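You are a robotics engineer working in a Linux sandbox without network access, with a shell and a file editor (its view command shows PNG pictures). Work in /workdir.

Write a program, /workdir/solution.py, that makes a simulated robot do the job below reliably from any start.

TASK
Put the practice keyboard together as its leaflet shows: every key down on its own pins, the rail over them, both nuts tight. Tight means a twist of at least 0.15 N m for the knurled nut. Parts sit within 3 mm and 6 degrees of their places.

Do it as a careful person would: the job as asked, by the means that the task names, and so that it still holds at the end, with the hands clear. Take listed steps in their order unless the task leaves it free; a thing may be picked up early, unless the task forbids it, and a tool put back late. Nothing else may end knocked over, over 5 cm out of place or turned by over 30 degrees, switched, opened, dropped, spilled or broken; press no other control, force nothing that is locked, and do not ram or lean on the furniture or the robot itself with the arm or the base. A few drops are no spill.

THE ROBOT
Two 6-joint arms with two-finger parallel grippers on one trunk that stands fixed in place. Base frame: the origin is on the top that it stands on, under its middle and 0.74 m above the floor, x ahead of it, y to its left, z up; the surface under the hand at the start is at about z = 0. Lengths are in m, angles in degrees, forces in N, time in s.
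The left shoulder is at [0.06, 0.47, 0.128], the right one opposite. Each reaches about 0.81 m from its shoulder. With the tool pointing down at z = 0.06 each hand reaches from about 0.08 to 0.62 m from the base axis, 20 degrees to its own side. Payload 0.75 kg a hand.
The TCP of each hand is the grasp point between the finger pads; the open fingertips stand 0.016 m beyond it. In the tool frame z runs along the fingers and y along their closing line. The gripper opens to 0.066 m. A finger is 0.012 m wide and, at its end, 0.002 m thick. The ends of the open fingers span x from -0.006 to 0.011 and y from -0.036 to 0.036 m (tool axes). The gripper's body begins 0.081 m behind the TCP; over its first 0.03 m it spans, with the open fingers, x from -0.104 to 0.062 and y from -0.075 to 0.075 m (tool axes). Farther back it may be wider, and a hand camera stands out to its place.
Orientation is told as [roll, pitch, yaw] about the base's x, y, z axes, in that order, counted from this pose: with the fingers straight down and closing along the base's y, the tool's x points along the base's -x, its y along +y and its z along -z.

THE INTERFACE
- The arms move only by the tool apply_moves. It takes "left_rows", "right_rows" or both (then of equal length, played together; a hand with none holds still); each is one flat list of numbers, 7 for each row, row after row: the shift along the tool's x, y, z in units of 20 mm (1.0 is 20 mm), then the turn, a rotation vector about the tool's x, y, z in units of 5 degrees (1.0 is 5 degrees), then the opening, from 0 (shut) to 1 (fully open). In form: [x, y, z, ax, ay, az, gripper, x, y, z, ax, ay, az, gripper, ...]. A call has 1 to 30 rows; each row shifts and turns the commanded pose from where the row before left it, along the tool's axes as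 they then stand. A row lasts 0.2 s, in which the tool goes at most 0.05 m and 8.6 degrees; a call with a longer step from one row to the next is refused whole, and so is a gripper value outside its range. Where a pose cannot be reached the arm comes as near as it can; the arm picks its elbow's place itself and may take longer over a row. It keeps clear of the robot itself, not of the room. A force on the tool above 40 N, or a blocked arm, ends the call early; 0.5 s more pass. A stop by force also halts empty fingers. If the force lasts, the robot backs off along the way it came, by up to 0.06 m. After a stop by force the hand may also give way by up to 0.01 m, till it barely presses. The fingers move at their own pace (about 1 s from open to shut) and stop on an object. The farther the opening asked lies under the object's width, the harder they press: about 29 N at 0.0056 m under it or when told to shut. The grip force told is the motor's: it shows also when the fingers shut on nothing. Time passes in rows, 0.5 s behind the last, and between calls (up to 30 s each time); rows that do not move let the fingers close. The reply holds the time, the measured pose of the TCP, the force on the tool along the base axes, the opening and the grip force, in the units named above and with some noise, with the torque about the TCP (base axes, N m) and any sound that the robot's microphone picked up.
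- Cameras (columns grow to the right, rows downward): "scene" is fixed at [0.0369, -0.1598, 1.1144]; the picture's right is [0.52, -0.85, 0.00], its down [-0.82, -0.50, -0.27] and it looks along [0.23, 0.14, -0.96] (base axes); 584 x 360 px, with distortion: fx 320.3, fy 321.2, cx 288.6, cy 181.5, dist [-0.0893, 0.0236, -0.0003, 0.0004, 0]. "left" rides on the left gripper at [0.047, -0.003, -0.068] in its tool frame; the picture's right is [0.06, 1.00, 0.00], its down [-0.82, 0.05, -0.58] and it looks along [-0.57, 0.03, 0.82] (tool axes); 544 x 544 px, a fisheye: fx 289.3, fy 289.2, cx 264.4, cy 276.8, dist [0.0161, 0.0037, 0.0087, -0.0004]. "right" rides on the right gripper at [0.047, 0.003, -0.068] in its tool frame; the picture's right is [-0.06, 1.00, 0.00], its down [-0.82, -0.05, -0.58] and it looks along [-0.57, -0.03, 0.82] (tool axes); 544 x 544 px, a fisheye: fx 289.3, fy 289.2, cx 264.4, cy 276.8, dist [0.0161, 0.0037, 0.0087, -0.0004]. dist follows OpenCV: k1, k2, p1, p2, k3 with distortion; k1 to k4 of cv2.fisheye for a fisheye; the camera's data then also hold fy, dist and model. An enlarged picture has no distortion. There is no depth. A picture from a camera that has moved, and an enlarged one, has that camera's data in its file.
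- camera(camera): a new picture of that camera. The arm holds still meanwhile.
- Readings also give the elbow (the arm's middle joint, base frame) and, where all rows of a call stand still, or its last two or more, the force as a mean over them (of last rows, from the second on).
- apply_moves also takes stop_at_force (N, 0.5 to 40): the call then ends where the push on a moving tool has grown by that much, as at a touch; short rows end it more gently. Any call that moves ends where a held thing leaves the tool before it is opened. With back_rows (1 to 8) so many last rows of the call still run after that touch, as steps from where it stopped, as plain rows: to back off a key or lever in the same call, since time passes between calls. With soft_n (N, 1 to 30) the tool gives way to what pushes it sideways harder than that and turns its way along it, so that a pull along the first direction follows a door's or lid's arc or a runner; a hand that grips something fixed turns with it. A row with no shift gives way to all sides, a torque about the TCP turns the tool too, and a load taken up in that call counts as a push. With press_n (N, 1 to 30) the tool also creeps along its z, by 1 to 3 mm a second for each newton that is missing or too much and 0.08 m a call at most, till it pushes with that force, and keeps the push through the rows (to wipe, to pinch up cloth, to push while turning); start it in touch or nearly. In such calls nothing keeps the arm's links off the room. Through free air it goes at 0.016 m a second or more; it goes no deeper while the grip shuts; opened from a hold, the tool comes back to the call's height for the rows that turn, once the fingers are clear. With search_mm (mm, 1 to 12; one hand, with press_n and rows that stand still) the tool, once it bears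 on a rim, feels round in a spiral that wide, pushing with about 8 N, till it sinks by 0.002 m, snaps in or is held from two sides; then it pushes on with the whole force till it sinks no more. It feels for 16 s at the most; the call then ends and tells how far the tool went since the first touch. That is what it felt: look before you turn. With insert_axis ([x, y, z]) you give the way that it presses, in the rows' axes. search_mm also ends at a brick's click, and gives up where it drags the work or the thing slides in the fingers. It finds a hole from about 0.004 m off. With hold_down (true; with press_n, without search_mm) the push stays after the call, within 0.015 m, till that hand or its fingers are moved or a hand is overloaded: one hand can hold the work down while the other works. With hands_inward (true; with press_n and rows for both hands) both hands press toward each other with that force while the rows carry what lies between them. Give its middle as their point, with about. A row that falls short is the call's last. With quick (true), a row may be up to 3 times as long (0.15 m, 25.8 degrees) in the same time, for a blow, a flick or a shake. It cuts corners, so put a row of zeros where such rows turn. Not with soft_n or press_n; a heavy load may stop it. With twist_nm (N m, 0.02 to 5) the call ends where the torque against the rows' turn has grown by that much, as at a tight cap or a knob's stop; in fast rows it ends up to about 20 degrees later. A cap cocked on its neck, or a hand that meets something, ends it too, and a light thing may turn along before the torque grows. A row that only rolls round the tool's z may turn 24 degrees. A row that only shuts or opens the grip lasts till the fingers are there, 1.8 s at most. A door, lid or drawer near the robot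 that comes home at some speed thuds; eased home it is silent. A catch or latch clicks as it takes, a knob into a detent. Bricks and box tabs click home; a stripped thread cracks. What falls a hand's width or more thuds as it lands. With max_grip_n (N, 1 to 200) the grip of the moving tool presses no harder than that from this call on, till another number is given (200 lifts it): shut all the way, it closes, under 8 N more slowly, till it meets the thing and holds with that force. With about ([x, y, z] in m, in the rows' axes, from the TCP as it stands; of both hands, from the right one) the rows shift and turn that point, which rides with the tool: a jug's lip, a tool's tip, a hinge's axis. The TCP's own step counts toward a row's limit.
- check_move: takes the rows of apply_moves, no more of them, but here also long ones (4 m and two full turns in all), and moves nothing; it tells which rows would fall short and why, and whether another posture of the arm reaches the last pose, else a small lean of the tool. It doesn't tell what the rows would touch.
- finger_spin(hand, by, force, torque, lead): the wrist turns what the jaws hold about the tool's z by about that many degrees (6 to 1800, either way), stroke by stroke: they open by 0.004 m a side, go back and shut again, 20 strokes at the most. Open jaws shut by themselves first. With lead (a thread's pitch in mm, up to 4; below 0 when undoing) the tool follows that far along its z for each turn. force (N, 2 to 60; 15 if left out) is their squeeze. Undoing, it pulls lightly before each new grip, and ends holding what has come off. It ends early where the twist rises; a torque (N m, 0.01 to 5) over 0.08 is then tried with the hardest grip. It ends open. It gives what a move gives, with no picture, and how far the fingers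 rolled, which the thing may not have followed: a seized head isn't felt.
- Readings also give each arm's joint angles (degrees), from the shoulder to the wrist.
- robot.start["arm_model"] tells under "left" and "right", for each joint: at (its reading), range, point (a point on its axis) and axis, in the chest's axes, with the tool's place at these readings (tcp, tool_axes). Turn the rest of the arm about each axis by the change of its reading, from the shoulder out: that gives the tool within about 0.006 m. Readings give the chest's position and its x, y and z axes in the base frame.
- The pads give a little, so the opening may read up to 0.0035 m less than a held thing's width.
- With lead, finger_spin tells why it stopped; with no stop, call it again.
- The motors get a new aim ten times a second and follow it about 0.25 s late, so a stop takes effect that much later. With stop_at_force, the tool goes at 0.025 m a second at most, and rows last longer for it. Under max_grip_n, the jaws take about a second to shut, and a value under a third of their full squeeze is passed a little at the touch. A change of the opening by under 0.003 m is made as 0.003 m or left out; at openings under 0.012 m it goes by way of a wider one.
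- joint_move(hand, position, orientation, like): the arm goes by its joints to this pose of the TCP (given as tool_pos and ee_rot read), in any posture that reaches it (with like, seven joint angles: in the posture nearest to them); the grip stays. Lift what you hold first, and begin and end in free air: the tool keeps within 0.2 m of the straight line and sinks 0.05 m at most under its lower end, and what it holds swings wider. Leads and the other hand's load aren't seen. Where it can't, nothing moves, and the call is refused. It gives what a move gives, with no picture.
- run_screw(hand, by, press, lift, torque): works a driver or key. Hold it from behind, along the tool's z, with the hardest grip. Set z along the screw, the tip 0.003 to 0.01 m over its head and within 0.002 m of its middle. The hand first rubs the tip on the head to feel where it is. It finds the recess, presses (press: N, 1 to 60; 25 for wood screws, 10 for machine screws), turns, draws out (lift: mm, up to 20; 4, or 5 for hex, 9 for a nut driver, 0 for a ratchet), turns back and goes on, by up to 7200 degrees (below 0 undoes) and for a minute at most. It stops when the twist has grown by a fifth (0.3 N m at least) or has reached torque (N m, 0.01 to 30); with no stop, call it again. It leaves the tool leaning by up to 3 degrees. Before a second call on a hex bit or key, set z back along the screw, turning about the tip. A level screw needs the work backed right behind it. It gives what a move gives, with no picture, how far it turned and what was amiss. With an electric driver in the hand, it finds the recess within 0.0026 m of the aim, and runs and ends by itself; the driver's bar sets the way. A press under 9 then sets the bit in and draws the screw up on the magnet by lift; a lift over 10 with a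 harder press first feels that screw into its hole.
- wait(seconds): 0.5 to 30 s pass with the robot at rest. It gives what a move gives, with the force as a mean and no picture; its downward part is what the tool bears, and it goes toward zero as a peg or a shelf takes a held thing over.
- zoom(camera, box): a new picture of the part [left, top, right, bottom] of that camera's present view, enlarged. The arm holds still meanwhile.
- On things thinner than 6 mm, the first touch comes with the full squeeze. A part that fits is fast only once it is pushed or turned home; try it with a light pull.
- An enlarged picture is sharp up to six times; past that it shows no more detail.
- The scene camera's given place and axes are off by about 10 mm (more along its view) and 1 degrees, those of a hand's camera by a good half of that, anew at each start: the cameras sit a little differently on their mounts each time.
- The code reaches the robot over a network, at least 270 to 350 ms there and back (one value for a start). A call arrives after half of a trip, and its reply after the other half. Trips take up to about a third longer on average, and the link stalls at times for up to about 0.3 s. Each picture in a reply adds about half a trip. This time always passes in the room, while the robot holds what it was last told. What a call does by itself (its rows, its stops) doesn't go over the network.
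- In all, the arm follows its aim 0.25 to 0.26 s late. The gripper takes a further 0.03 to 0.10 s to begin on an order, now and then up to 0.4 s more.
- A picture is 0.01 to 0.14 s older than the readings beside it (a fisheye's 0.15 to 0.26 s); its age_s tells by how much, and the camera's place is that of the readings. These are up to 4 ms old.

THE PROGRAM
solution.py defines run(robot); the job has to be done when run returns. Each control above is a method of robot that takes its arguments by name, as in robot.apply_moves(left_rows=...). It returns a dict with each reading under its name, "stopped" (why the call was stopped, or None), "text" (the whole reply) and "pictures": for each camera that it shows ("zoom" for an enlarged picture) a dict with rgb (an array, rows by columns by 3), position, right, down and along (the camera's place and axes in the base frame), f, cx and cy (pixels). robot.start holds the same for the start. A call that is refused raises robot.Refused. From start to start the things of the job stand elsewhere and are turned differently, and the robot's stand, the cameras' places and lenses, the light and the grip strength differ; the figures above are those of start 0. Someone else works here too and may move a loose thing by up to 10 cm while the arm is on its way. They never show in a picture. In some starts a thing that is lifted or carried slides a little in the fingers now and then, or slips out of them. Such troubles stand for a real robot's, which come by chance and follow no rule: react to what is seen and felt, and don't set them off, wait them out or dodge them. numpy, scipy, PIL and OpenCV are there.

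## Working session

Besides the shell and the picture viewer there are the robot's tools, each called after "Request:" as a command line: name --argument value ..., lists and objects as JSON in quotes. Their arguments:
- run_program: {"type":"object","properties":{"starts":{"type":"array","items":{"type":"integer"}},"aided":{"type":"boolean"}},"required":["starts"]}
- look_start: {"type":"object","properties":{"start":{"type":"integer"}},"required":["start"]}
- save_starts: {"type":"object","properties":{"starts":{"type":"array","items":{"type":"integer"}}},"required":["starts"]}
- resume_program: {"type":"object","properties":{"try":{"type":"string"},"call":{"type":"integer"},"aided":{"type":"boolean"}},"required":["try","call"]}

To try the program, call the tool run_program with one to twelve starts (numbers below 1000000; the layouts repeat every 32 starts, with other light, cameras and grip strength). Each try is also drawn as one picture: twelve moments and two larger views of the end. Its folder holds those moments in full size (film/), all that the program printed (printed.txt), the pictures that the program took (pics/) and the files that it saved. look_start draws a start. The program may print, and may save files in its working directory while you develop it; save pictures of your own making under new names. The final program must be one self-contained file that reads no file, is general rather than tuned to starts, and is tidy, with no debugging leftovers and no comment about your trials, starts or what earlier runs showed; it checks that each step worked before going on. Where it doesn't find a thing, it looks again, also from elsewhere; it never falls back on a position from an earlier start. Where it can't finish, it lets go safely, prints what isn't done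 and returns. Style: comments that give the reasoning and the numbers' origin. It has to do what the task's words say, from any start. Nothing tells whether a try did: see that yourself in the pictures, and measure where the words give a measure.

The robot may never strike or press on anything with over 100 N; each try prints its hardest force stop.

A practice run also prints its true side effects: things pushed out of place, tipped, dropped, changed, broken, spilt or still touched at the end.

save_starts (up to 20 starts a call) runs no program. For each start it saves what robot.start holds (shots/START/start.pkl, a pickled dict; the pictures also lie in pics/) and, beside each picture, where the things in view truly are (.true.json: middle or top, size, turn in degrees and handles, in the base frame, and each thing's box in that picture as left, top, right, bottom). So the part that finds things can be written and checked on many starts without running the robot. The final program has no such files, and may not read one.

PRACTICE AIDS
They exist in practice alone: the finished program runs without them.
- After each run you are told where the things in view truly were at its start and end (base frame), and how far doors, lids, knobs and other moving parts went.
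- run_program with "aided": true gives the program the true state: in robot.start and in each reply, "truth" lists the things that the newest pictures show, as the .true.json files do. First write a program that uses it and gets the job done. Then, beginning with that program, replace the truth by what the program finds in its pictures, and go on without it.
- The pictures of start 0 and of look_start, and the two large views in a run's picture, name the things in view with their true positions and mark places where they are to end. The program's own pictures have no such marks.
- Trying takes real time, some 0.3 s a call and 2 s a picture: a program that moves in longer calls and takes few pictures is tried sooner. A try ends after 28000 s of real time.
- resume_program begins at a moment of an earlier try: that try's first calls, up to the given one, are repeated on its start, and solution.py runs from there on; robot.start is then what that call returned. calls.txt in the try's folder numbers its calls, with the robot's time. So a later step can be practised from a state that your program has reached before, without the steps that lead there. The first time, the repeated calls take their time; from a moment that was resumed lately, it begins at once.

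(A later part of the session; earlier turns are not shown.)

View /workdir/pics/m.png

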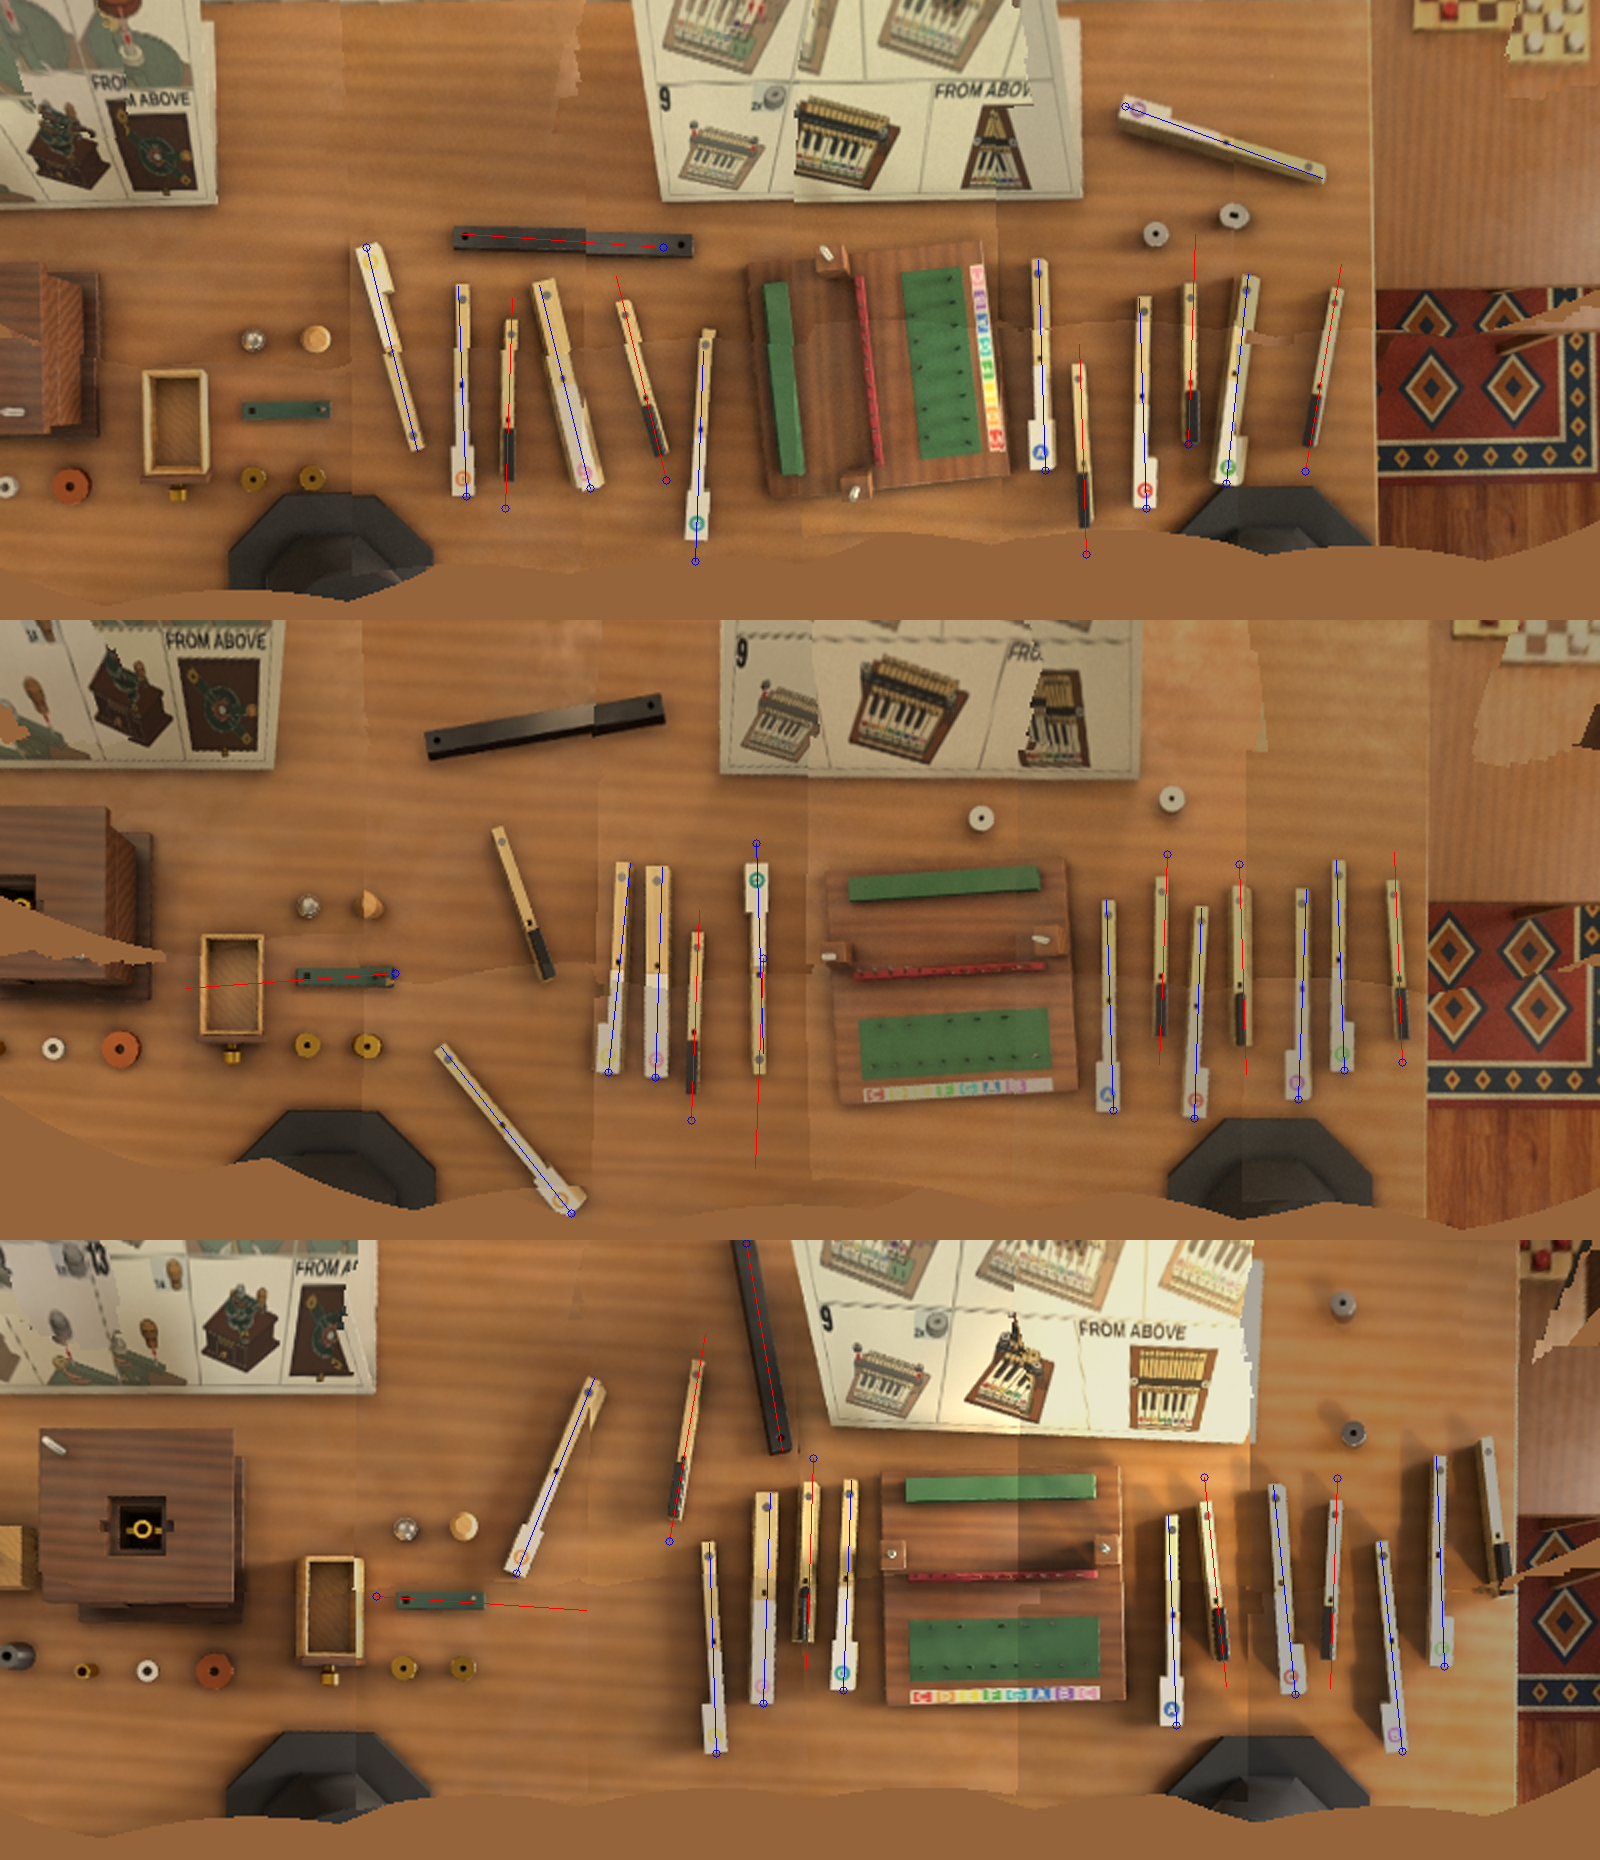

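```bash
cd /workdir; ls; ls src dev; wc -l src/*; cat dev/mk.sh; cat src/1_geometry.py src/2_vision.py
```

```text
dev
pics
runs
shots
solution.py
src
start0
dev:
4_map_old.py
a1.py
ba0.pkl
ba0.py
ba1.py
ba2.pkl
ba2.py
ba3.pkl
ba3.py
ba4.py
ba5.py
base0.py
cal0.pkl
d1.py
d2.py
d3.py
d4.py
d5.py
d6.py
d7.py
geo.py
k1.py
lay.py
lib.py
m1.py
m2.py
mk.sh
mos.pkl
p1.py
q1.py
q2.py
s1.py
s2.py
s3.py
s4.py
s5.py
s6.py
show.py
t1.py
t2.py
t3.py
t4.py
tile.py
v1.py
x1.py

src:
1_geometry.py
2_vision.py
3_arm.py
4_map.py
5_cal.py
6_room.py
7_plan.py
8_job.py
   95 src/1_geometry.py
  256 src/2_vision.py
  138 src/3_arm.py
  109 src/4_map.py
   29 src/5_cal.py
   71 src/6_room.py
  126 src/7_plan.py
  187 src/8_job.py
 1011 total
#!/bin/bash
# usage: dev/mk.sh part-files... < extra
cd /workdir
( for f in "$@"; do cat src/$f*.py; done; cat ) > solution.py
"""Puts the practice keyboard together: 13 keys, the rail, two nuts.

Lengths are in mm and angles in degrees throughout; a pose is a 4x4 matrix.
"""
import cv2
import numpy as np
from scipy.optimize import least_squares, linear_sum_assignment
from scipy.spatial.transform import Rotation

RAD = np.pi / 180


# ---------------------------------------------------------------- poses

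def shift(x=0., y=0., z=0.):
    T = np.eye(4)
    T[:3, 3] = x, y, z
    return T


def turn(axis, deg):
    i, j = {'x': (1, 2), 'y': (2, 0), 'z': (0, 1)}[axis]
    T = np.eye(4)
    T[i, i] = T[j, j] = np.cos(deg * RAD)
    T[j, i] = np.sin(deg * RAD)
    T[i, j] = -T[j, i]
    return T


def inv(T):
    U = np.eye(4)
    U[:3, :3] = T[:3, :3].T
    U[:3, 3] = -T[:3, :3].T @ T[:3, 3]
    return U


def nudge(v):
    """The pose with shift v[:3] and rotation vector v[3:]."""
    T = shift(*v[:3])
    T[:3, :3] = cv2.Rodrigues(np.asarray(v[3:], float) * RAD)[0]
    return T


def gap(A, B):
    """Shift and rotation vector that lead from pose A to pose B, in A's axes."""
    T = inv(A) @ B
    return np.r_[T[:3, 3], Rotation.from_matrix(T[:3, :3]).as_rotvec() / RAD]


def moved(T, points):
    return np.asarray(points, float) @ T[:3, :3].T + T[:3, 3]


def yaw_of(T):
    return np.arctan2(T[1, 0], T[0, 0]) / RAD


def flat(x, y, yaw, z=0.):
    return shift(x, y, z) @ turn('z', yaw)


def tool_pose(place, yaw=0., pitch=0., roll=0.):
    """Tool pose as the robot tells it: all angles zero is fingers straight down."""
    return flat(*place[:2], yaw, place[2]) @ turn('y', pitch) @ turn('x', roll) @ turn('y', 180)


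# ---------------------------------------------------------------- kinematics
# Link sizes and joint ranges are those of robot.start["arm_model"]. The joints are
# waist, shoulder, elbow, forearm roll, wrist pitch and wrist roll.

SIGN = {'left': 1, 'right': -1}
SHOULDER = {side: np.array([60, 470 * s, 128.1]) for side, s in SIGN.items()}
ELBOW_AHEAD, UPPER_ARM, FOREARM, HAND = 59.55, 300., 300., 199.7


def forward(side, q):
    return (shift(*SHOULDER[side]) @ turn('z', q[0]) @ turn('y', q[1]) @ shift(ELBOW_AHEAD, 0, UPPER_ARM)
            @ turn('y', q[2] - 90) @ shift(FOREARM) @ turn('x', q[3]) @ turn('y', q[4]) @ shift(HAND)
            @ turn('x', q[5]) @ turn('y', 90))


def inverse(side, T):
    """Joint angles with elbow up and wrist bent down. Beyond its length the arm comes out straight."""
    wrist = T[:3, 3] - HAND * T[:3, 2] - SHOULDER[side]
    upper = np.hypot(ELBOW_AHEAD, UPPER_ARM)
    far = np.clip(np.linalg.norm(wrist), 10, upper + FOREARM - 1e-6)
    lean = np.arctan2(ELBOW_AHEAD, UPPER_ARM) / RAD
    waist = np.arctan2(wrist[1], wrist[0]) / RAD
    shoulder = (np.arctan2(np.hypot(*wrist[:2]), wrist[2])
                - np.arccos((upper**2 + far**2 - FOREARM**2) / (2 * upper * far))) / RAD - lean
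    elbow = 180 - np.arccos((upper**2 + FOREARM**2 - far**2) / (2 * upper * FOREARM)) / RAD + lean
    M = inv(turn('z', waist) @ turn('y', shoulder + elbow - 90)) @ T @ turn('y', -90)
    return np.array([waist, shoulder, elbow, np.arctan2(M[1, 0], -M[2, 0]) / RAD,
                     np.arccos(np.clip(M[0, 0], -1, 1)) / RAD, np.arctan2(M[0, 1], M[0, 2]) / RAD])


# ---------------------------------------------------------------- models of the parts
# Sizes are measured on the kit. Colours are its usual RGB; only their ratios are used.

COLOUR = dict(table=(205, 135, 78), plate=(175, 110, 70), felt=(85, 135, 80), cloth=(170, 58, 62),
              wood=(245, 220, 150), ivory=(255, 255, 245), ebony=(58, 50, 47), lead=(150, 140, 135),
              steel=(215, 210, 205), hole=(60, 35, 20), slate=(75, 75, 77), black=(25, 25, 25), unknown=(np.nan,) * 3,
              red=(245, 85, 75), orange=(255, 165, 75), yellow=(255, 235, 90), green=(115, 205, 85),
              teal=(70, 200, 180), blue=(85, 135, 220), purple=(185, 100, 200), pink=(255, 190, 210))
NOTES = ['red', 'orange', 'yellow', 'green', 'teal', 'blue', 'purple', 'pink']


def box(colour, x, y, z):
    return colour, (x, y, z), False


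def disc(colour, x, y, radius, z):
    return colour, ((x - radius, x + radius), (y - radius, y + radius), z), True


def about(middle, width):
    return middle - width / 2, middle + width / 2


class Shape:
    """Boxes and upright discs, with points and directions sampled along their edges."""

    def __init__(self, parts, step=2.5):
        self.parts = parts
        self.colour = np.array([COLOUR[part[0]] for part in parts], float)
        self.box = np.array([part[1] for part in parts], float)
        self.round = np.array([part[2] for part in parts])
        self.bounds = np.array([self.box[..., 0].min(0), self.box[..., 1].max(0)])
        points, tangents = [], []
        for span, is_round in zip(self.box, self.round):
            size = span[:, 1] - span[:, 0]
            levels = span[2][int(size[2] < 2):]     # a thin layer has one outline only
            if is_round:
                a = np.linspace(0, 2 * np.pi, int(5 * size[0] / step) + 4, endpoint=False)
                rim = span[:2].mean(1) + size[0] / 2 * np.c_[np.cos(a), np.sin(a)]
                points += [np.c_[rim, z + 0 * a] for z in levels]
                tangents += [np.c_[-np.sin(a), np.cos(a), 0 * a]] * len(levels)
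                continue
            for axis in np.flatnonzero(size >= 3):
                along = np.linspace(*span[axis], max(2, int(size[axis] / step)) + 2)[1:-1]
                lines = [span[0], span[1], levels]
                lines[axis] = along
                points.append(np.stack(np.meshgrid(*lines), -1).reshape(-1, 3))
                tangents.append(np.tile(np.eye(3)[axis], (len(points[-1]), 1)))
        self.points, self.tangents = np.vstack(points), np.vstack(tangents)

    def parts_at(self, T):
        """The boxes and discs after a shift and any number of quarter turns."""
        return [(colour, np.sort(moved(T, np.transpose(span)), axis=0).T, is_round)
                for colour, span, is_round in self.parts]

    def distance(self, points):
        """How far each point is from the shape."""
        beyond = np.maximum(self.box[..., 0] - points[..., None, :], points[..., None, :] - self.box[..., 1])
        return np.linalg.norm(np.maximum(beyond, 0), axis=-1).min(-1)

    def cast(self, origin, rays):
        """Depth and colour where the rays first meet the shape. Light comes from above, so sides are darker."""
        with np.errstate(all='ignore'):
            t = (self.box - origin[:, None]).astype(np.float32) / rays[:, None, :, None].astype(np.float32)
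            near, far = np.minimum(t[..., 0], t[..., 1]), np.maximum(t[..., 0], t[..., 1])
            enter, leave = near.max(2), far.min(2)
            spans = self.box[self.round]
            centre, radius = spans[:, :2].mean(2) - origin[:2], (spans[:, 0, 1] - spans[:, 0, 0]) / 2
            square = (rays[:, :2]**2).sum(1)[:, None]
            middle = rays[:, :2] @ centre.T / square
            half = np.sqrt(middle**2 - ((centre**2).sum(1) - radius**2) / square)
            enter[:, self.round] = np.maximum(enter[:, self.round], middle - half)
            leave[:, self.round] = np.minimum(leave[:, self.round], middle + half)
            enter = np.where((enter < leave) & (enter > 0), enter, np.inf)
        first = np.arange(len(rays)), enter.argmin(1)
        shade = np.where(enter[first] > near[first][:, 2], 0.65, 1)
        return enter[first], self.colour[first[1]] * shade[:, None]


# The bed's frame: origin under its middle, x to the player's right, y from the front to the back.
PLATE, STUD_X, STUD_Y, POST_TOP, STUD_TOP = 12., 108., 31.3, 49., 75.
PIN_Y, PIN_TOP, KEY_SEAT = 9.3, 46.3, 24.
HEAD_X = dict(zip(NOTES, -82.25 + 23.5 * np.arange(8)))
PIN_X = dict(zip(NOTES, (-86.95, -58.75, -30.55, -16.79, 10.07, 36.93, 63.79, 82.25)))
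SHARP_X = (-72.85, -44.65, -3.36, 23.5, 50.36)
TAIL_WIDTH = dict(zip(NOTES, (13, 13, 13, 12.3, 12.3, 12.3, 12.3, 22.4)))

TABLE = Shape([box('table', (-2000, 2000), (-2000, 2000), (-20, 0))], step=1000)
BED = Shape([box('plate', (-120, 120), (-119, 119), (0, PLATE)),
             box('ivory', (-94, 94), (-117, -104), (PLATE, PLATE + 0.1)),
             box('felt', (-95, 95), (-95, -32.8), (PLATE, PLATE + 1)),
             box('cloth', (-95, 95), about(PIN_Y, 7.8), (PLATE, 23)),
             box('felt', (-95, 95), (84.5, 107), (PLATE, 22.6))]
            + [box('plate', about(x, 20.5), about(STUD_Y, 25), (PLATE, POST_TOP)) for x in (-STUD_X, STUD_X)]
            + [disc('steel', x, STUD_Y, 3, (POST_TOP, STUD_TOP)) for x in (-STUD_X, STUD_X)]
            + [box(note, about(HEAD_X[note], 20), (-115.8, -105.1), (PLATE, PLATE + 0.2)) for note in NOTES])


def white_key(note):
    """A key's frame lies like the bed's, with its origin at the lower end of the balance hole."""
    x = HEAD_X[note] - PIN_X[note]
    head, tail = about(x, 22.4 + GLARE), about(0, TAIL_WIDTH[note] + GLARE)
    return Shape([box('wood', tail, (-62.4, 99.5), (0, 17.9)), box('wood', head, (-111.5, -62.4), (0, 17.9)),
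                  box('ivory', tail, (-62.4, -8.2), (16.5, 18)), box('ivory', head, (-111.5, -62.4), (16.5, 18)),
                  disc(note, x, -94.6, 7.9, (18, 18.1)), disc('lead', 0, 84.5, 4.3, (18, 18.1)), HOLE])


GLARE = 0.3     # pale things look this much wider than they are, and dark ones narrower
HOLE = box('hole', (-2.2, 2.2), (-3.5, 2.2), (18, 18.1))
SHAPES = {note: white_key(note) for note in NOTES}
SHAPES['sharp'] = Shape([box('wood', about(0, 11.5 + GLARE), (-60, 100), (0, 18)),
                         box('ebony', about(0, 9.6), (-60, -8.1), (18, 28)), disc('lead', 0, 85, 3.8, (18, 18.1)), HOLE])
SHAPES['rail'] = Shape([box('slate', about(0, 22 - GLARE), about(0, 240 - GLARE), (0, 12))]
                       + [disc('black', 0, y, 3.85, (12, 12.1)) for y in (-STUD_X, STUD_X)])
SHAPES['nut'] = Shape([disc('steel', 0, 0, 12.5, (0, 14)), disc('hole', 0, 0, 3.2, (14, 14.1))], step=1.5)


def fingers(opening):
    """The fingers in the tool's frame, as steps that widen, and draw apart, toward the gripper's body."""
    steps = [((-6, 7), (0, 4), (6, 16)), ((-8, 10), (0, 9), (-6, 6)), ((-10, 13), (1, 14), (-18, -6)),
             ((-12, 17), (2.5, 20), (-32, -18)), ((-14, 20), (4, 24), (-46, -32)), ((-16, 16), (6, 60), (-80, -46)),
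             ((16, 28), (11, 60), (-80, -46))]
    return Shape([box('unknown', x, sorted(s * (opening / 2 + np.array(y))), z) for x, y, z in steps for s in (-1, 1)]
                 + [box('unknown', (-104, 30), (-75, 75), (-111, -75))], step=20)


# ---------------------------------------------------------------- pictures

class View:
    """A fisheye or enlarged picture with the camera's pose, and the fingers that stand in its way."""

    def __init__(self, picture, pose, tool, opening):
        self.rgb = np.asarray(picture['rgb'], np.float32)
        self.size = np.array(self.rgb.shape[1::-1])
        self.focal = np.array([picture['f'], picture.get('fy', picture['f'])])
        self.centre = np.array([picture['cx'], picture['cy']])
        self.fisheye = picture['dist'] if picture.get('model') == 'fisheye' else None
        self.pose, self.tool, self.fingers = pose, tool, fingers(opening)

    def bend(self, angle):
        return angle * np.polyval(np.r_[self.fisheye[::-1], 1], angle**2)

    def project(self, points):
        X = moved(inv(self.pose), points)
        if self.fisheye is None:
            return self.centre + self.focal * X[..., :2] / np.maximum(X[..., 2:], 1e-3)
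        r = np.linalg.norm(X[..., :2], axis=-1, keepdims=True) + 1e-9
        return self.centre + self.focal * X[..., :2] / r * self.bend(np.minimum(np.arctan2(r, X[..., 2:]), 1.6))

    def rays(self, pixels):
        m = (pixels - self.centre) / self.focal
        r = np.linalg.norm(m, axis=1, keepdims=True) + 1e-9
        angles = np.linspace(0, 1.6, 400)
        angle = np.arctan(r) if self.fisheye is None else np.interp(r, self.bend(angles), angles)
        return np.c_[m / r * np.sin(angle), np.cos(angle)] @ self.pose[:3, :3].T

    def inside(self, pixels, margin=4):
        ok = ((pixels >= margin) & (pixels <= self.size - 1 - margin)).all(-1)
        # The fisheye's corners are black beyond a circle of 300 pixels.
        return ok if self.fisheye is None else ok & (np.linalg.norm(pixels - self.centre, axis=-1) < 300 - margin)

    def at(self, pixels):
        pixels = pixels.astype(np.float32)
        return cv2.remap(self.rgb, pixels[..., 0], pixels[..., 1], cv2.INTER_LINEAR, borderMode=cv2.BORDER_REPLICATE)

    def expect(self, scene, pixels):
        """Depth and colour that a list of (shape, pose) would give at these pixels."""
        rays = self.rays(pixels)
        depth, colour = np.full(len(rays), np.inf), np.full((len(rays), 3), np.nan)
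        for shape, T in scene + [(self.fingers, self.tool)]:
            origin, turned = moved(inv(T), self.pose[:3, 3]), rays @ T[:3, :3]
            with np.errstate(all='ignore'):     # only rays that meet the shape's bounding box are worth casting
                t = (shape.bounds - origin)[:, None] / turned
            near = np.flatnonzero(np.maximum(np.minimum(*t).max(1), 0) < np.minimum(np.maximum(*t).min(1), depth))
            if len(near):
                d, c = shape.cast(origin, turned[near])
                nearer = d < depth[near]
                depth[near[nearer]], colour[near[nearer]] = d[nearer], c[nearer]
        return depth, colour


def contrast(a, b):
    """Relative colour step from b to a. Brightness counts for a third only, as shadows change it."""
    step = 2 * (a - b) / (a + b + 20)
    return step - 0.65 * step.mean(-1, keepdims=True)


def find_edges(view, shape, T, others, reach):
    """For each visible edge point, the four best colour steps within reach across the edge."""
    points = moved(T, shape.points)
    pixels = view.project(points)
    distance = np.linalg.norm(points - view.pose[:3, 3], axis=1)
    scene = [(shape, T)] + others + [(TABLE, np.eye(4))]
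    index = np.flatnonzero(view.inside(pixels))
    index = index[view.expect(scene, pixels[index])[0] > distance[index] - 0.8]
    points, pixels, scale = points[index], pixels[index], view.focal[0] / distance[index]
    tangent = view.project(points + shape.tangents[index] @ T[:3, :3].T) - pixels
    length = np.linalg.norm(tangent, axis=1)
    tangent /= length[:, None] + 1e-9
    normal = tangent[:, ::-1] * [1, -1]
    wanted = contrast(view.expect(scene, pixels + 1.5 * normal)[1], view.expect(scene, pixels - 1.5 * normal)[1])
    strength = np.linalg.norm(wanted, axis=1)
    usable = (strength > 0.15) & (length > 0.3 * scale)
    if usable.sum() < 8:
        return None
    index, pixels, tangent, normal, wanted, strength, scale = (
        a[usable] for a in (index, pixels, tangent, normal, wanted, strength, scale))

    span = int(np.clip(reach * np.median(scale), 3, 60))
    across = np.arange(-span - 3, span + 3.01, 0.5)
    line = pixels[:, None] + across[:, None] * normal[:, None]
    profile = sum(view.at(line + k * tangent[:, None]) for k in (-1.5, -0.5, 0.5, 1.5)) / 4
    seen = contrast(profile[:, 11:-1], profile[:, 1:-11])
    alike = (seen * wanted[:, None]).sum(2) / strength[:, None]
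    cosine = alike / (np.linalg.norm(seen, axis=2) + 0.02)
    score = np.clip(1.5 * alike / strength[:, None], 0, 1) * np.clip((cosine - 0.5) / 0.35, 0, 1)
    # The edge lies where the slope peaks; a parabola through three samples places it between them.
    slope = np.linalg.norm(profile[:, 7:-3] - profile[:, 3:-7], axis=2)
    a, b, c = slope[:, :-2], slope[:, 1:-1], slope[:, 2:]
    score *= (b >= a) & (b > c) & view.inside(line[:, 6:-6], 2)
    offset = across[6:-6] + 0.25 * np.clip((a - c) / np.minimum(a - 2 * b + c, -1e-6), -1, 1)
    best = np.argsort(-score * np.exp(-0.3 * (offset / span)**2), axis=1)[:, :4]
    return (shape.points[index], pixels, normal, scale,
            np.take_along_axis(offset, best, 1), np.take_along_axis(score, best, 1))


def fit(views, shape, guess, spread, others=(), reaches=(8, 3, 1.2)):
    """Lays a shape's edges on those in some pictures, starting from a guess with six standard deviations.

    Returns the pose, the share of the edges that were found, and the pose's information matrix.
    """
    T, prior = guess, np.diag(1 / np.square(spread, dtype=float))
    for reach in reaches:
        edges = [(view, found) for view in views if (found := find_edges(view, shape, T, list(others), reach))]
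        if not edges:
            return guess, 0., prior
        pixels, normal, scale, offset, score = (np.concatenate(a) for a in zip(*(found[1:] for _, found in edges)))

        def across(U):
            seen = np.concatenate([view.project(moved(U, found[0])) for view, found in edges])
            return ((seen - pixels) * normal).sum(1)

        for blur in np.geomspace(reach / 2, reach / 5, 6):
            now = across(T)
            J = np.stack([(across(T @ nudge(d)) - now) / 0.02 for d in 0.02 * np.eye(6)], 1)
            sigma = np.hypot(blur * scale, 0.6)
            miss = offset - now[:, None]
            vote = score * np.exp(-0.5 * (miss / sigma[:, None])**2)
            support = vote.sum(1)
            # Neighbouring points share their errors, so six of them count as one.
            weight = support / (support + 0.15) / sigma**2 / 6
            information = prior + J.T @ (J * weight[:, None])
            pull = J.T @ (weight * (vote * miss).sum(1) / (support + 1e-9)) - prior @ gap(guess, T)
            T = T @ nudge(np.linalg.solve(information, pull))
    return T, np.mean(support > 0.3), information
```

```bash
cd /workdir; cat src/3_arm.py src/4_map.py
```

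```text
# ---------------------------------------------------------------- one arm

# The cameras' places on the grippers as the robot gives them.
MOUNT = {'left': nudge([47, -2.74, -68.1, -28.09, -26.46, 83.63]),
         'right': nudge([47, 2.74, -68.1, -26.88, -28.54, 90.21])}
WIDE = 66.
SIDEWAYS = np.array([True, False, False, True, False, True])    # joints that rest while the tool goes straight down
STICK = np.array([0.08, 0.1, 0.1, 0.2, 0.1, 0.25])              # a joint doesn't follow smaller changes
CLOSE = np.array([0.07, 0.3, 0.45, 0.15, 0.4, 0.22])            # sideways, each of these is worth half a millimetre
EASE = (0.5, 0.2, 0.05, 0.)
LAG_LIMITS = [-0.8, -2.5, -1.2, -1.2, -1.4, -1.], [0.8, 1.2, 2., 1.2, 1., 1.]


class Arm:
    """Moves one arm and takes its pictures, with the errors of its joints and camera taken out."""

    def __init__(self, robot, side):
        self.robot, self.side = robot, side
        self.errors = np.zeros(15)      # six joint offsets, the camera's mount, the arm's base
        self.opening = WIDE
        # How far each joint trails its command when it moves down (first row) or up.
        self.lag = np.array([[-0.1, -1.0, -0.1, -0.2, -0.4, -0.25], [0.1, 0.2, 0.5, 0.2, 0.1, 0.25]])
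        self.note(robot.start)
        self.command, self.adrift = self.q, False
        # The place given with a picture differs from the readings by a fixed shift.
        self.picture_shift = (1000 * np.array(robot.start['pictures'][side]['position'])
                              - (forward(side, self.q) @ MOUNT[side])[:3, 3])

    def note(self, reply):
        self.reply = reply
        roll, pitch, yaw = reply[self.side + '_ee_rot']
        self.q = inverse(self.side, tool_pose(1000 * np.array(reply[self.side + '_tool_pos']), yaw, pitch, roll))
        self.width = 1000 * reply[self.side + '_opening']

    def true_tool(self, q, errors):
        return shift(*errors[12:]) @ forward(self.side, q + errors[:6])

    def true_camera(self, q, errors):
        return self.true_tool(q, errors) @ MOUNT[self.side] @ nudge(errors[6:12])

    @property
    def tool(self):
        return self.true_tool(self.q, self.errors)

    def joints_for(self, T):
        return inverse(self.side, shift(*-self.errors[12:]) @ T) - self.errors[:6]

    def play(self, commands, **options):
        """Runs through a list of commanded joint angles. False if the robot stopped early."""
        rows = []
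        for q in commands:
            step = gap(forward(self.side, self.command), forward(self.side, q))
            # A row may go 50 mm and 8.6 degrees, or roll by 24, and is given in units of 20 mm and 5 degrees.
            most = 22 if abs(step[:5]).max() < 1e-6 else 7
            count = int(max(np.linalg.norm(step[:3]) / 40, np.linalg.norm(step[3:]) / most)) + 1
            for part in np.linspace(self.command, q, count + 1)[1:]:
                step = gap(forward(self.side, self.command), forward(self.side, part)).round(7)
                rows += [*(step[:3] / 20).tolist(), *(step[3:] / 5).tolist(), self.opening / WIDE]
                self.command = part
        for first in range(0, len(rows), 7 * 30):
            self.note(self.robot.apply_moves(**{self.side + '_rows': rows[first:first + 7 * 30]}, **options))
            if self.reply['stopped']:
                self.command, self.adrift = self.q, True
                return False
        return True

    def follow(self, path, free=True, **options):
        """Goes through a list of joint angles, each joint's command leading by its lag."""
        commands, rest, lead = [], self.q, self.command - self.q
        way, run = np.zeros(6), np.zeros(6)
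        for q in path:
            step = q - rest
            moving = (abs(step) > STICK) | (step * way > 0)
            run = np.where(moving, step + run * (step * way > 0), run)
            way, rest = np.sign(run), np.where(moving, q, rest)
            lead = np.where(moving, self.lag[(way > 0).astype(int), np.arange(6)], lead)
            commands.append(rest + lead)
        if not self.play(commands, **options):
            return False
        # What a joint is still short of after a real move, it gets as more lead the next time it goes that way.
        real = (abs(run) > 0.4) & free
        self.lag[(way > 0).astype(int)[real], real] += 0.4 * np.clip(rest - self.q, -1, 1)[real]
        self.lag = np.clip(self.lag, *LAG_LIMITS)
        return True

    def line(self, q, T, pace=30.):
        """Joint angles along a straight way from q to T. The tool turns as the joints do, so within their range."""
        start, goal = self.true_tool(q, self.errors), self.joints_for(T)
        count = int(max(np.linalg.norm(T[:3, 3] - start[:3, 3]) / pace, abs(goal - q).max() / 5)) + 1
        path = []
        for share in np.arange(1, count + 1) / count:
            U = self.true_tool(q + share * (goal - q), self.errors)
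            U[:3, 3] = start[:3, 3] + share * (T[:3, 3] - start[:3, 3])
            between = self.joints_for(U)
            path.append(between if between[2] > 25 else q + share * (goal - q))
        return path

    def go(self, T, pace=30., first=(), free=True):
        """A straight move, after the joint angles in first. It ends gently, so the joints stop where they should."""
        path = [self.q, *first]
        *path, goal = path + self.line(path[-1], T, pace)
        return self.follow(path[1:] + [goal + s * (path[-1] - goal) for s in EASE], free)

    def settle(self, T, slack=1., tries=6):
        """Comes down to T afresh until all joints are close to it; small corrections would only stick and slip."""
        goal = self.joints_for(T)
        back = self.joints_for(shift(z=8) @ T) - goal + SIDEWAYS * 0.7
        for _ in range(tries):
            off = abs(self.q - goal) > slack * CLOSE
            if not (off.any() and self.follow([np.where(off | ~SIDEWAYS, goal + s * back, self.q)
                                               for s in (1, 1, *EASE)])):
                break

    def anchor(self):
        """Makes the commanded pose known again after the robot has changed it by itself."""
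        T = forward(self.side, self.q)
        angles = Rotation.from_matrix((T @ turn('y', 180))[:3, :3]).as_euler('xyz', degrees=True)
        self.command, self.adrift = self.q, False
        self.note(self.robot.joint_move(hand=self.side, position=(T[:3, 3] / 1000).tolist(),
                                        orientation=angles.tolist(), like=list(self.reply[self.side + '_joint angles'])))

    def grip(self, opening, **options):
        self.opening = opening
        self.play([self.command], **options)

    def view(self, picture):
        """The joints creep after a move, so their angles are taken from the picture's own place."""
        given = shift(*(1000 * np.array(picture['position']) - self.picture_shift))
        given[:3, :3] = Rotation.from_matrix(np.c_[picture['right'], picture['down'], picture['along']]).as_matrix()
        q = inverse(self.side, given @ inv(MOUNT[self.side]))
        view = View(picture, self.true_camera(q, self.errors), self.true_tool(q, self.errors), self.width)
        view.arm, view.q = self, q
        return view

    def look(self):
        return self.view(self.robot.camera(camera=self.side)['pictures'][self.side])


# ---------------------------------------------------------------- finding things from above

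CELL = 2.
GRID = np.stack(np.meshgrid(np.arange(0, 760, CELL), np.arange(-800, 800, CELL), indexing='ij'), -1)


def table_colour(view):
    """The brown that fills most of a picture. Colours are taken relative to it, which cancels the light."""
    r, g, b = (pixels := view.rgb[::4, ::4].reshape(-1, 3)).T
    brown = pixels[(g > 0.52 * r) & (g < 0.82 * r) & (b < 0.8 * g) & (r > 70)]
    return np.percentile(brown, 60, axis=0) if len(brown) > 200 else np.array(COLOUR['table'], float)


def from_above(view, height):
    """The picture laid on a level plane, and how steeply it sees each cell (0: not at all)."""
    points = np.dstack([GRID, np.full(GRID.shape[:2], height)])
    pixels = view.project(points)
    coarse = np.stack(np.meshgrid(*[np.arange(2., n, 4) for n in view.size]), -1)
    hidden = np.isfinite(view.expect([], coarse.reshape(-1, 2))[0]).reshape(coarse.shape[:2])
    hidden = cv2.dilate(hidden.astype(np.uint8), np.ones((5, 5)))
    hidden = cv2.remap(hidden, *(pixels / 4).astype(np.float32).transpose(2, 0, 1), cv2.INTER_NEAREST)
    rays = view.pose[:3, 3] - points
    steep = rays[..., 2] / np.linalg.norm(rays, axis=2)
    return view.at(pixels) / table_colour(view), steep * (view.inside(pixels) & (hidden == 0) & (steep > 0.4))


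def mosaic(views, height):
    """Each cell from the view that sees it most steeply; unseen cells pass for bare table."""
    image, best = np.ones(GRID.shape[:2] + (3,), np.float32), np.zeros(GRID.shape[:2])
    for view in views:
        colours, steep = from_above(view, height)
        better = steep > best
        image[better], best[better] = colours[better], steep[better]
    return image


def tint(relative):
    """Two colour ratios, which shadows leave alone, and a little of the brightness. Bare table gives zeros."""
    red, green, blue = np.moveaxis(np.log(relative + 0.02), -1, 0)
    return np.dstack([2 * (green - red), blue - red, 0.4 * green]).astype(np.float32)


def template(shape, lie):
    """A lying shape's tint from above with a rim of table, and where the first cell is in the shape's place."""
    low, high = np.sort(moved(lie, shape.bounds), axis=0)[:, :2]
    rim = 10
    x, y = (np.arange(a - rim, b + rim + 1, CELL) for a, b in zip(low, high))
    eye = np.array([0.01, 0.01, 5000])
    rays = np.stack(np.meshgrid(x, y, 0, indexing='ij'), -1).reshape(-1, 3) - eye
    depth, colour = shape.cast(moved(inv(lie), eye), rays / eye[2] @ lie[:3, :3])
    colour = np.where(np.isfinite(depth)[:, None], colour / COLOUR['table'], 1)
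    return cv2.blur(tint(colour.reshape(len(x), len(y), 3)), (2, 2)), np.array([x[0], y[0]]) - CELL / 2


def matches(image, shape, lie=np.eye(4), count=1, step=4):
    """Where a shape that lies like this best matches a mosaic: (correlation, pose), the best first."""
    pattern, corner = template(shape, lie)
    seen = np.argwhere((image != 1).any(2))
    outline = cv2.convexHull(seen.astype(np.int32))[:, 0] * CELL + GRID[0, 0]
    # A little noise keeps the faint grain of the table from matching anything.
    image = tint(image) + np.random.default_rng(0).normal(0, 0.06, image.shape).astype(np.float32)
    found = []
    for yaw in range(0, 360, step):
        R = turn('z', yaw)[:2, :2]
        low, high = (outline @ R).min(0) - 30, (outline @ R).max(0) + 30
        size = np.maximum((high - low) / CELL, pattern.shape[:2]).astype(int)
        warp = np.c_[R[::-1, ::-1], ((R @ low - GRID[0, 0]) / CELL)[::-1]]
        turned = cv2.warpAffine(image, warp, tuple(size[::-1]), flags=cv2.INTER_LINEAR | cv2.WARP_INVERSE_MAP,
                                borderMode=cv2.BORDER_REPLICATE)
        score = cv2.matchTemplate(turned, pattern, cv2.TM_CCOEFF_NORMED)
        peaks = np.argwhere((score == cv2.dilate(score, np.ones((9, 9)))) & (score > 0.35))
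        found += [(score[tuple(cell)], flat(*R @ (low + CELL * cell - corner), yaw) @ lie) for cell in peaks]
    best, middle = [], shape.bounds.mean(0)
    for score, T in sorted(found, key=lambda match: -match[0]):
        if len(best) < count and all(shape.distance(moved(inv(U) @ T, middle)) > 6 for _, U in best):
            best.append((score, T))
    return best


def erase(image, scene):
    """Paints known things out of a mosaic, so that they can't be taken for others."""
    for shape, T in scene:
        (x0, y0, z0), (x1, y1, z1) = shape.bounds + [[-4], [4]]
        corners = moved(T, [(x, y, z) for x in (x0, x1) for y in (y0, y1) for z in (z0, z1)])
        cells = np.rint((corners[:, :2] - GRID[0, 0]) / CELL).astype(np.int32)
        cv2.fillConvexPoly(image, cv2.convexHull(cells[:, ::-1].copy()), (1.001,) * 3)


def best_views(views, shape, T, count):
    """The views that show the most of a shape, and from the closest."""
    def worth(view):
        points = moved(T, shape.points[::10])
        pixels = view.project(points)
        seen = view.inside(pixels) & np.isinf(view.expect([], pixels)[0])
        return np.sum(seen / np.linalg.norm(points - view.pose[:3, 3], axis=1)**2)

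    return sorted(views, key=worth, reverse=True)[:count]


def dot_likeness(view, note, T):
    """Cosine between a note's colour and that of a key's dot, both as steps from the white beside it."""
    angles = np.arange(16) * np.pi / 8
    ring = np.c_[np.cos(angles), np.sin(angles), 0 * angles]
    # The letter takes up the dot's inner 5 mm.
    dot, white = (np.median(view.at(view.project(moved(T, r * ring + (HEAD_X[note] - PIN_X[note], y, 18)))[None])[0], 0)
                  for r, y in ((6.3, -94.6), (5, -74)))
    seen, wanted = contrast(dot, white), contrast(np.array(COLOUR[note]), np.array(COLOUR['ivory']))
    return seen @ wanted / (np.linalg.norm(seen) + 0.02) / np.linalg.norm(wanted)
```

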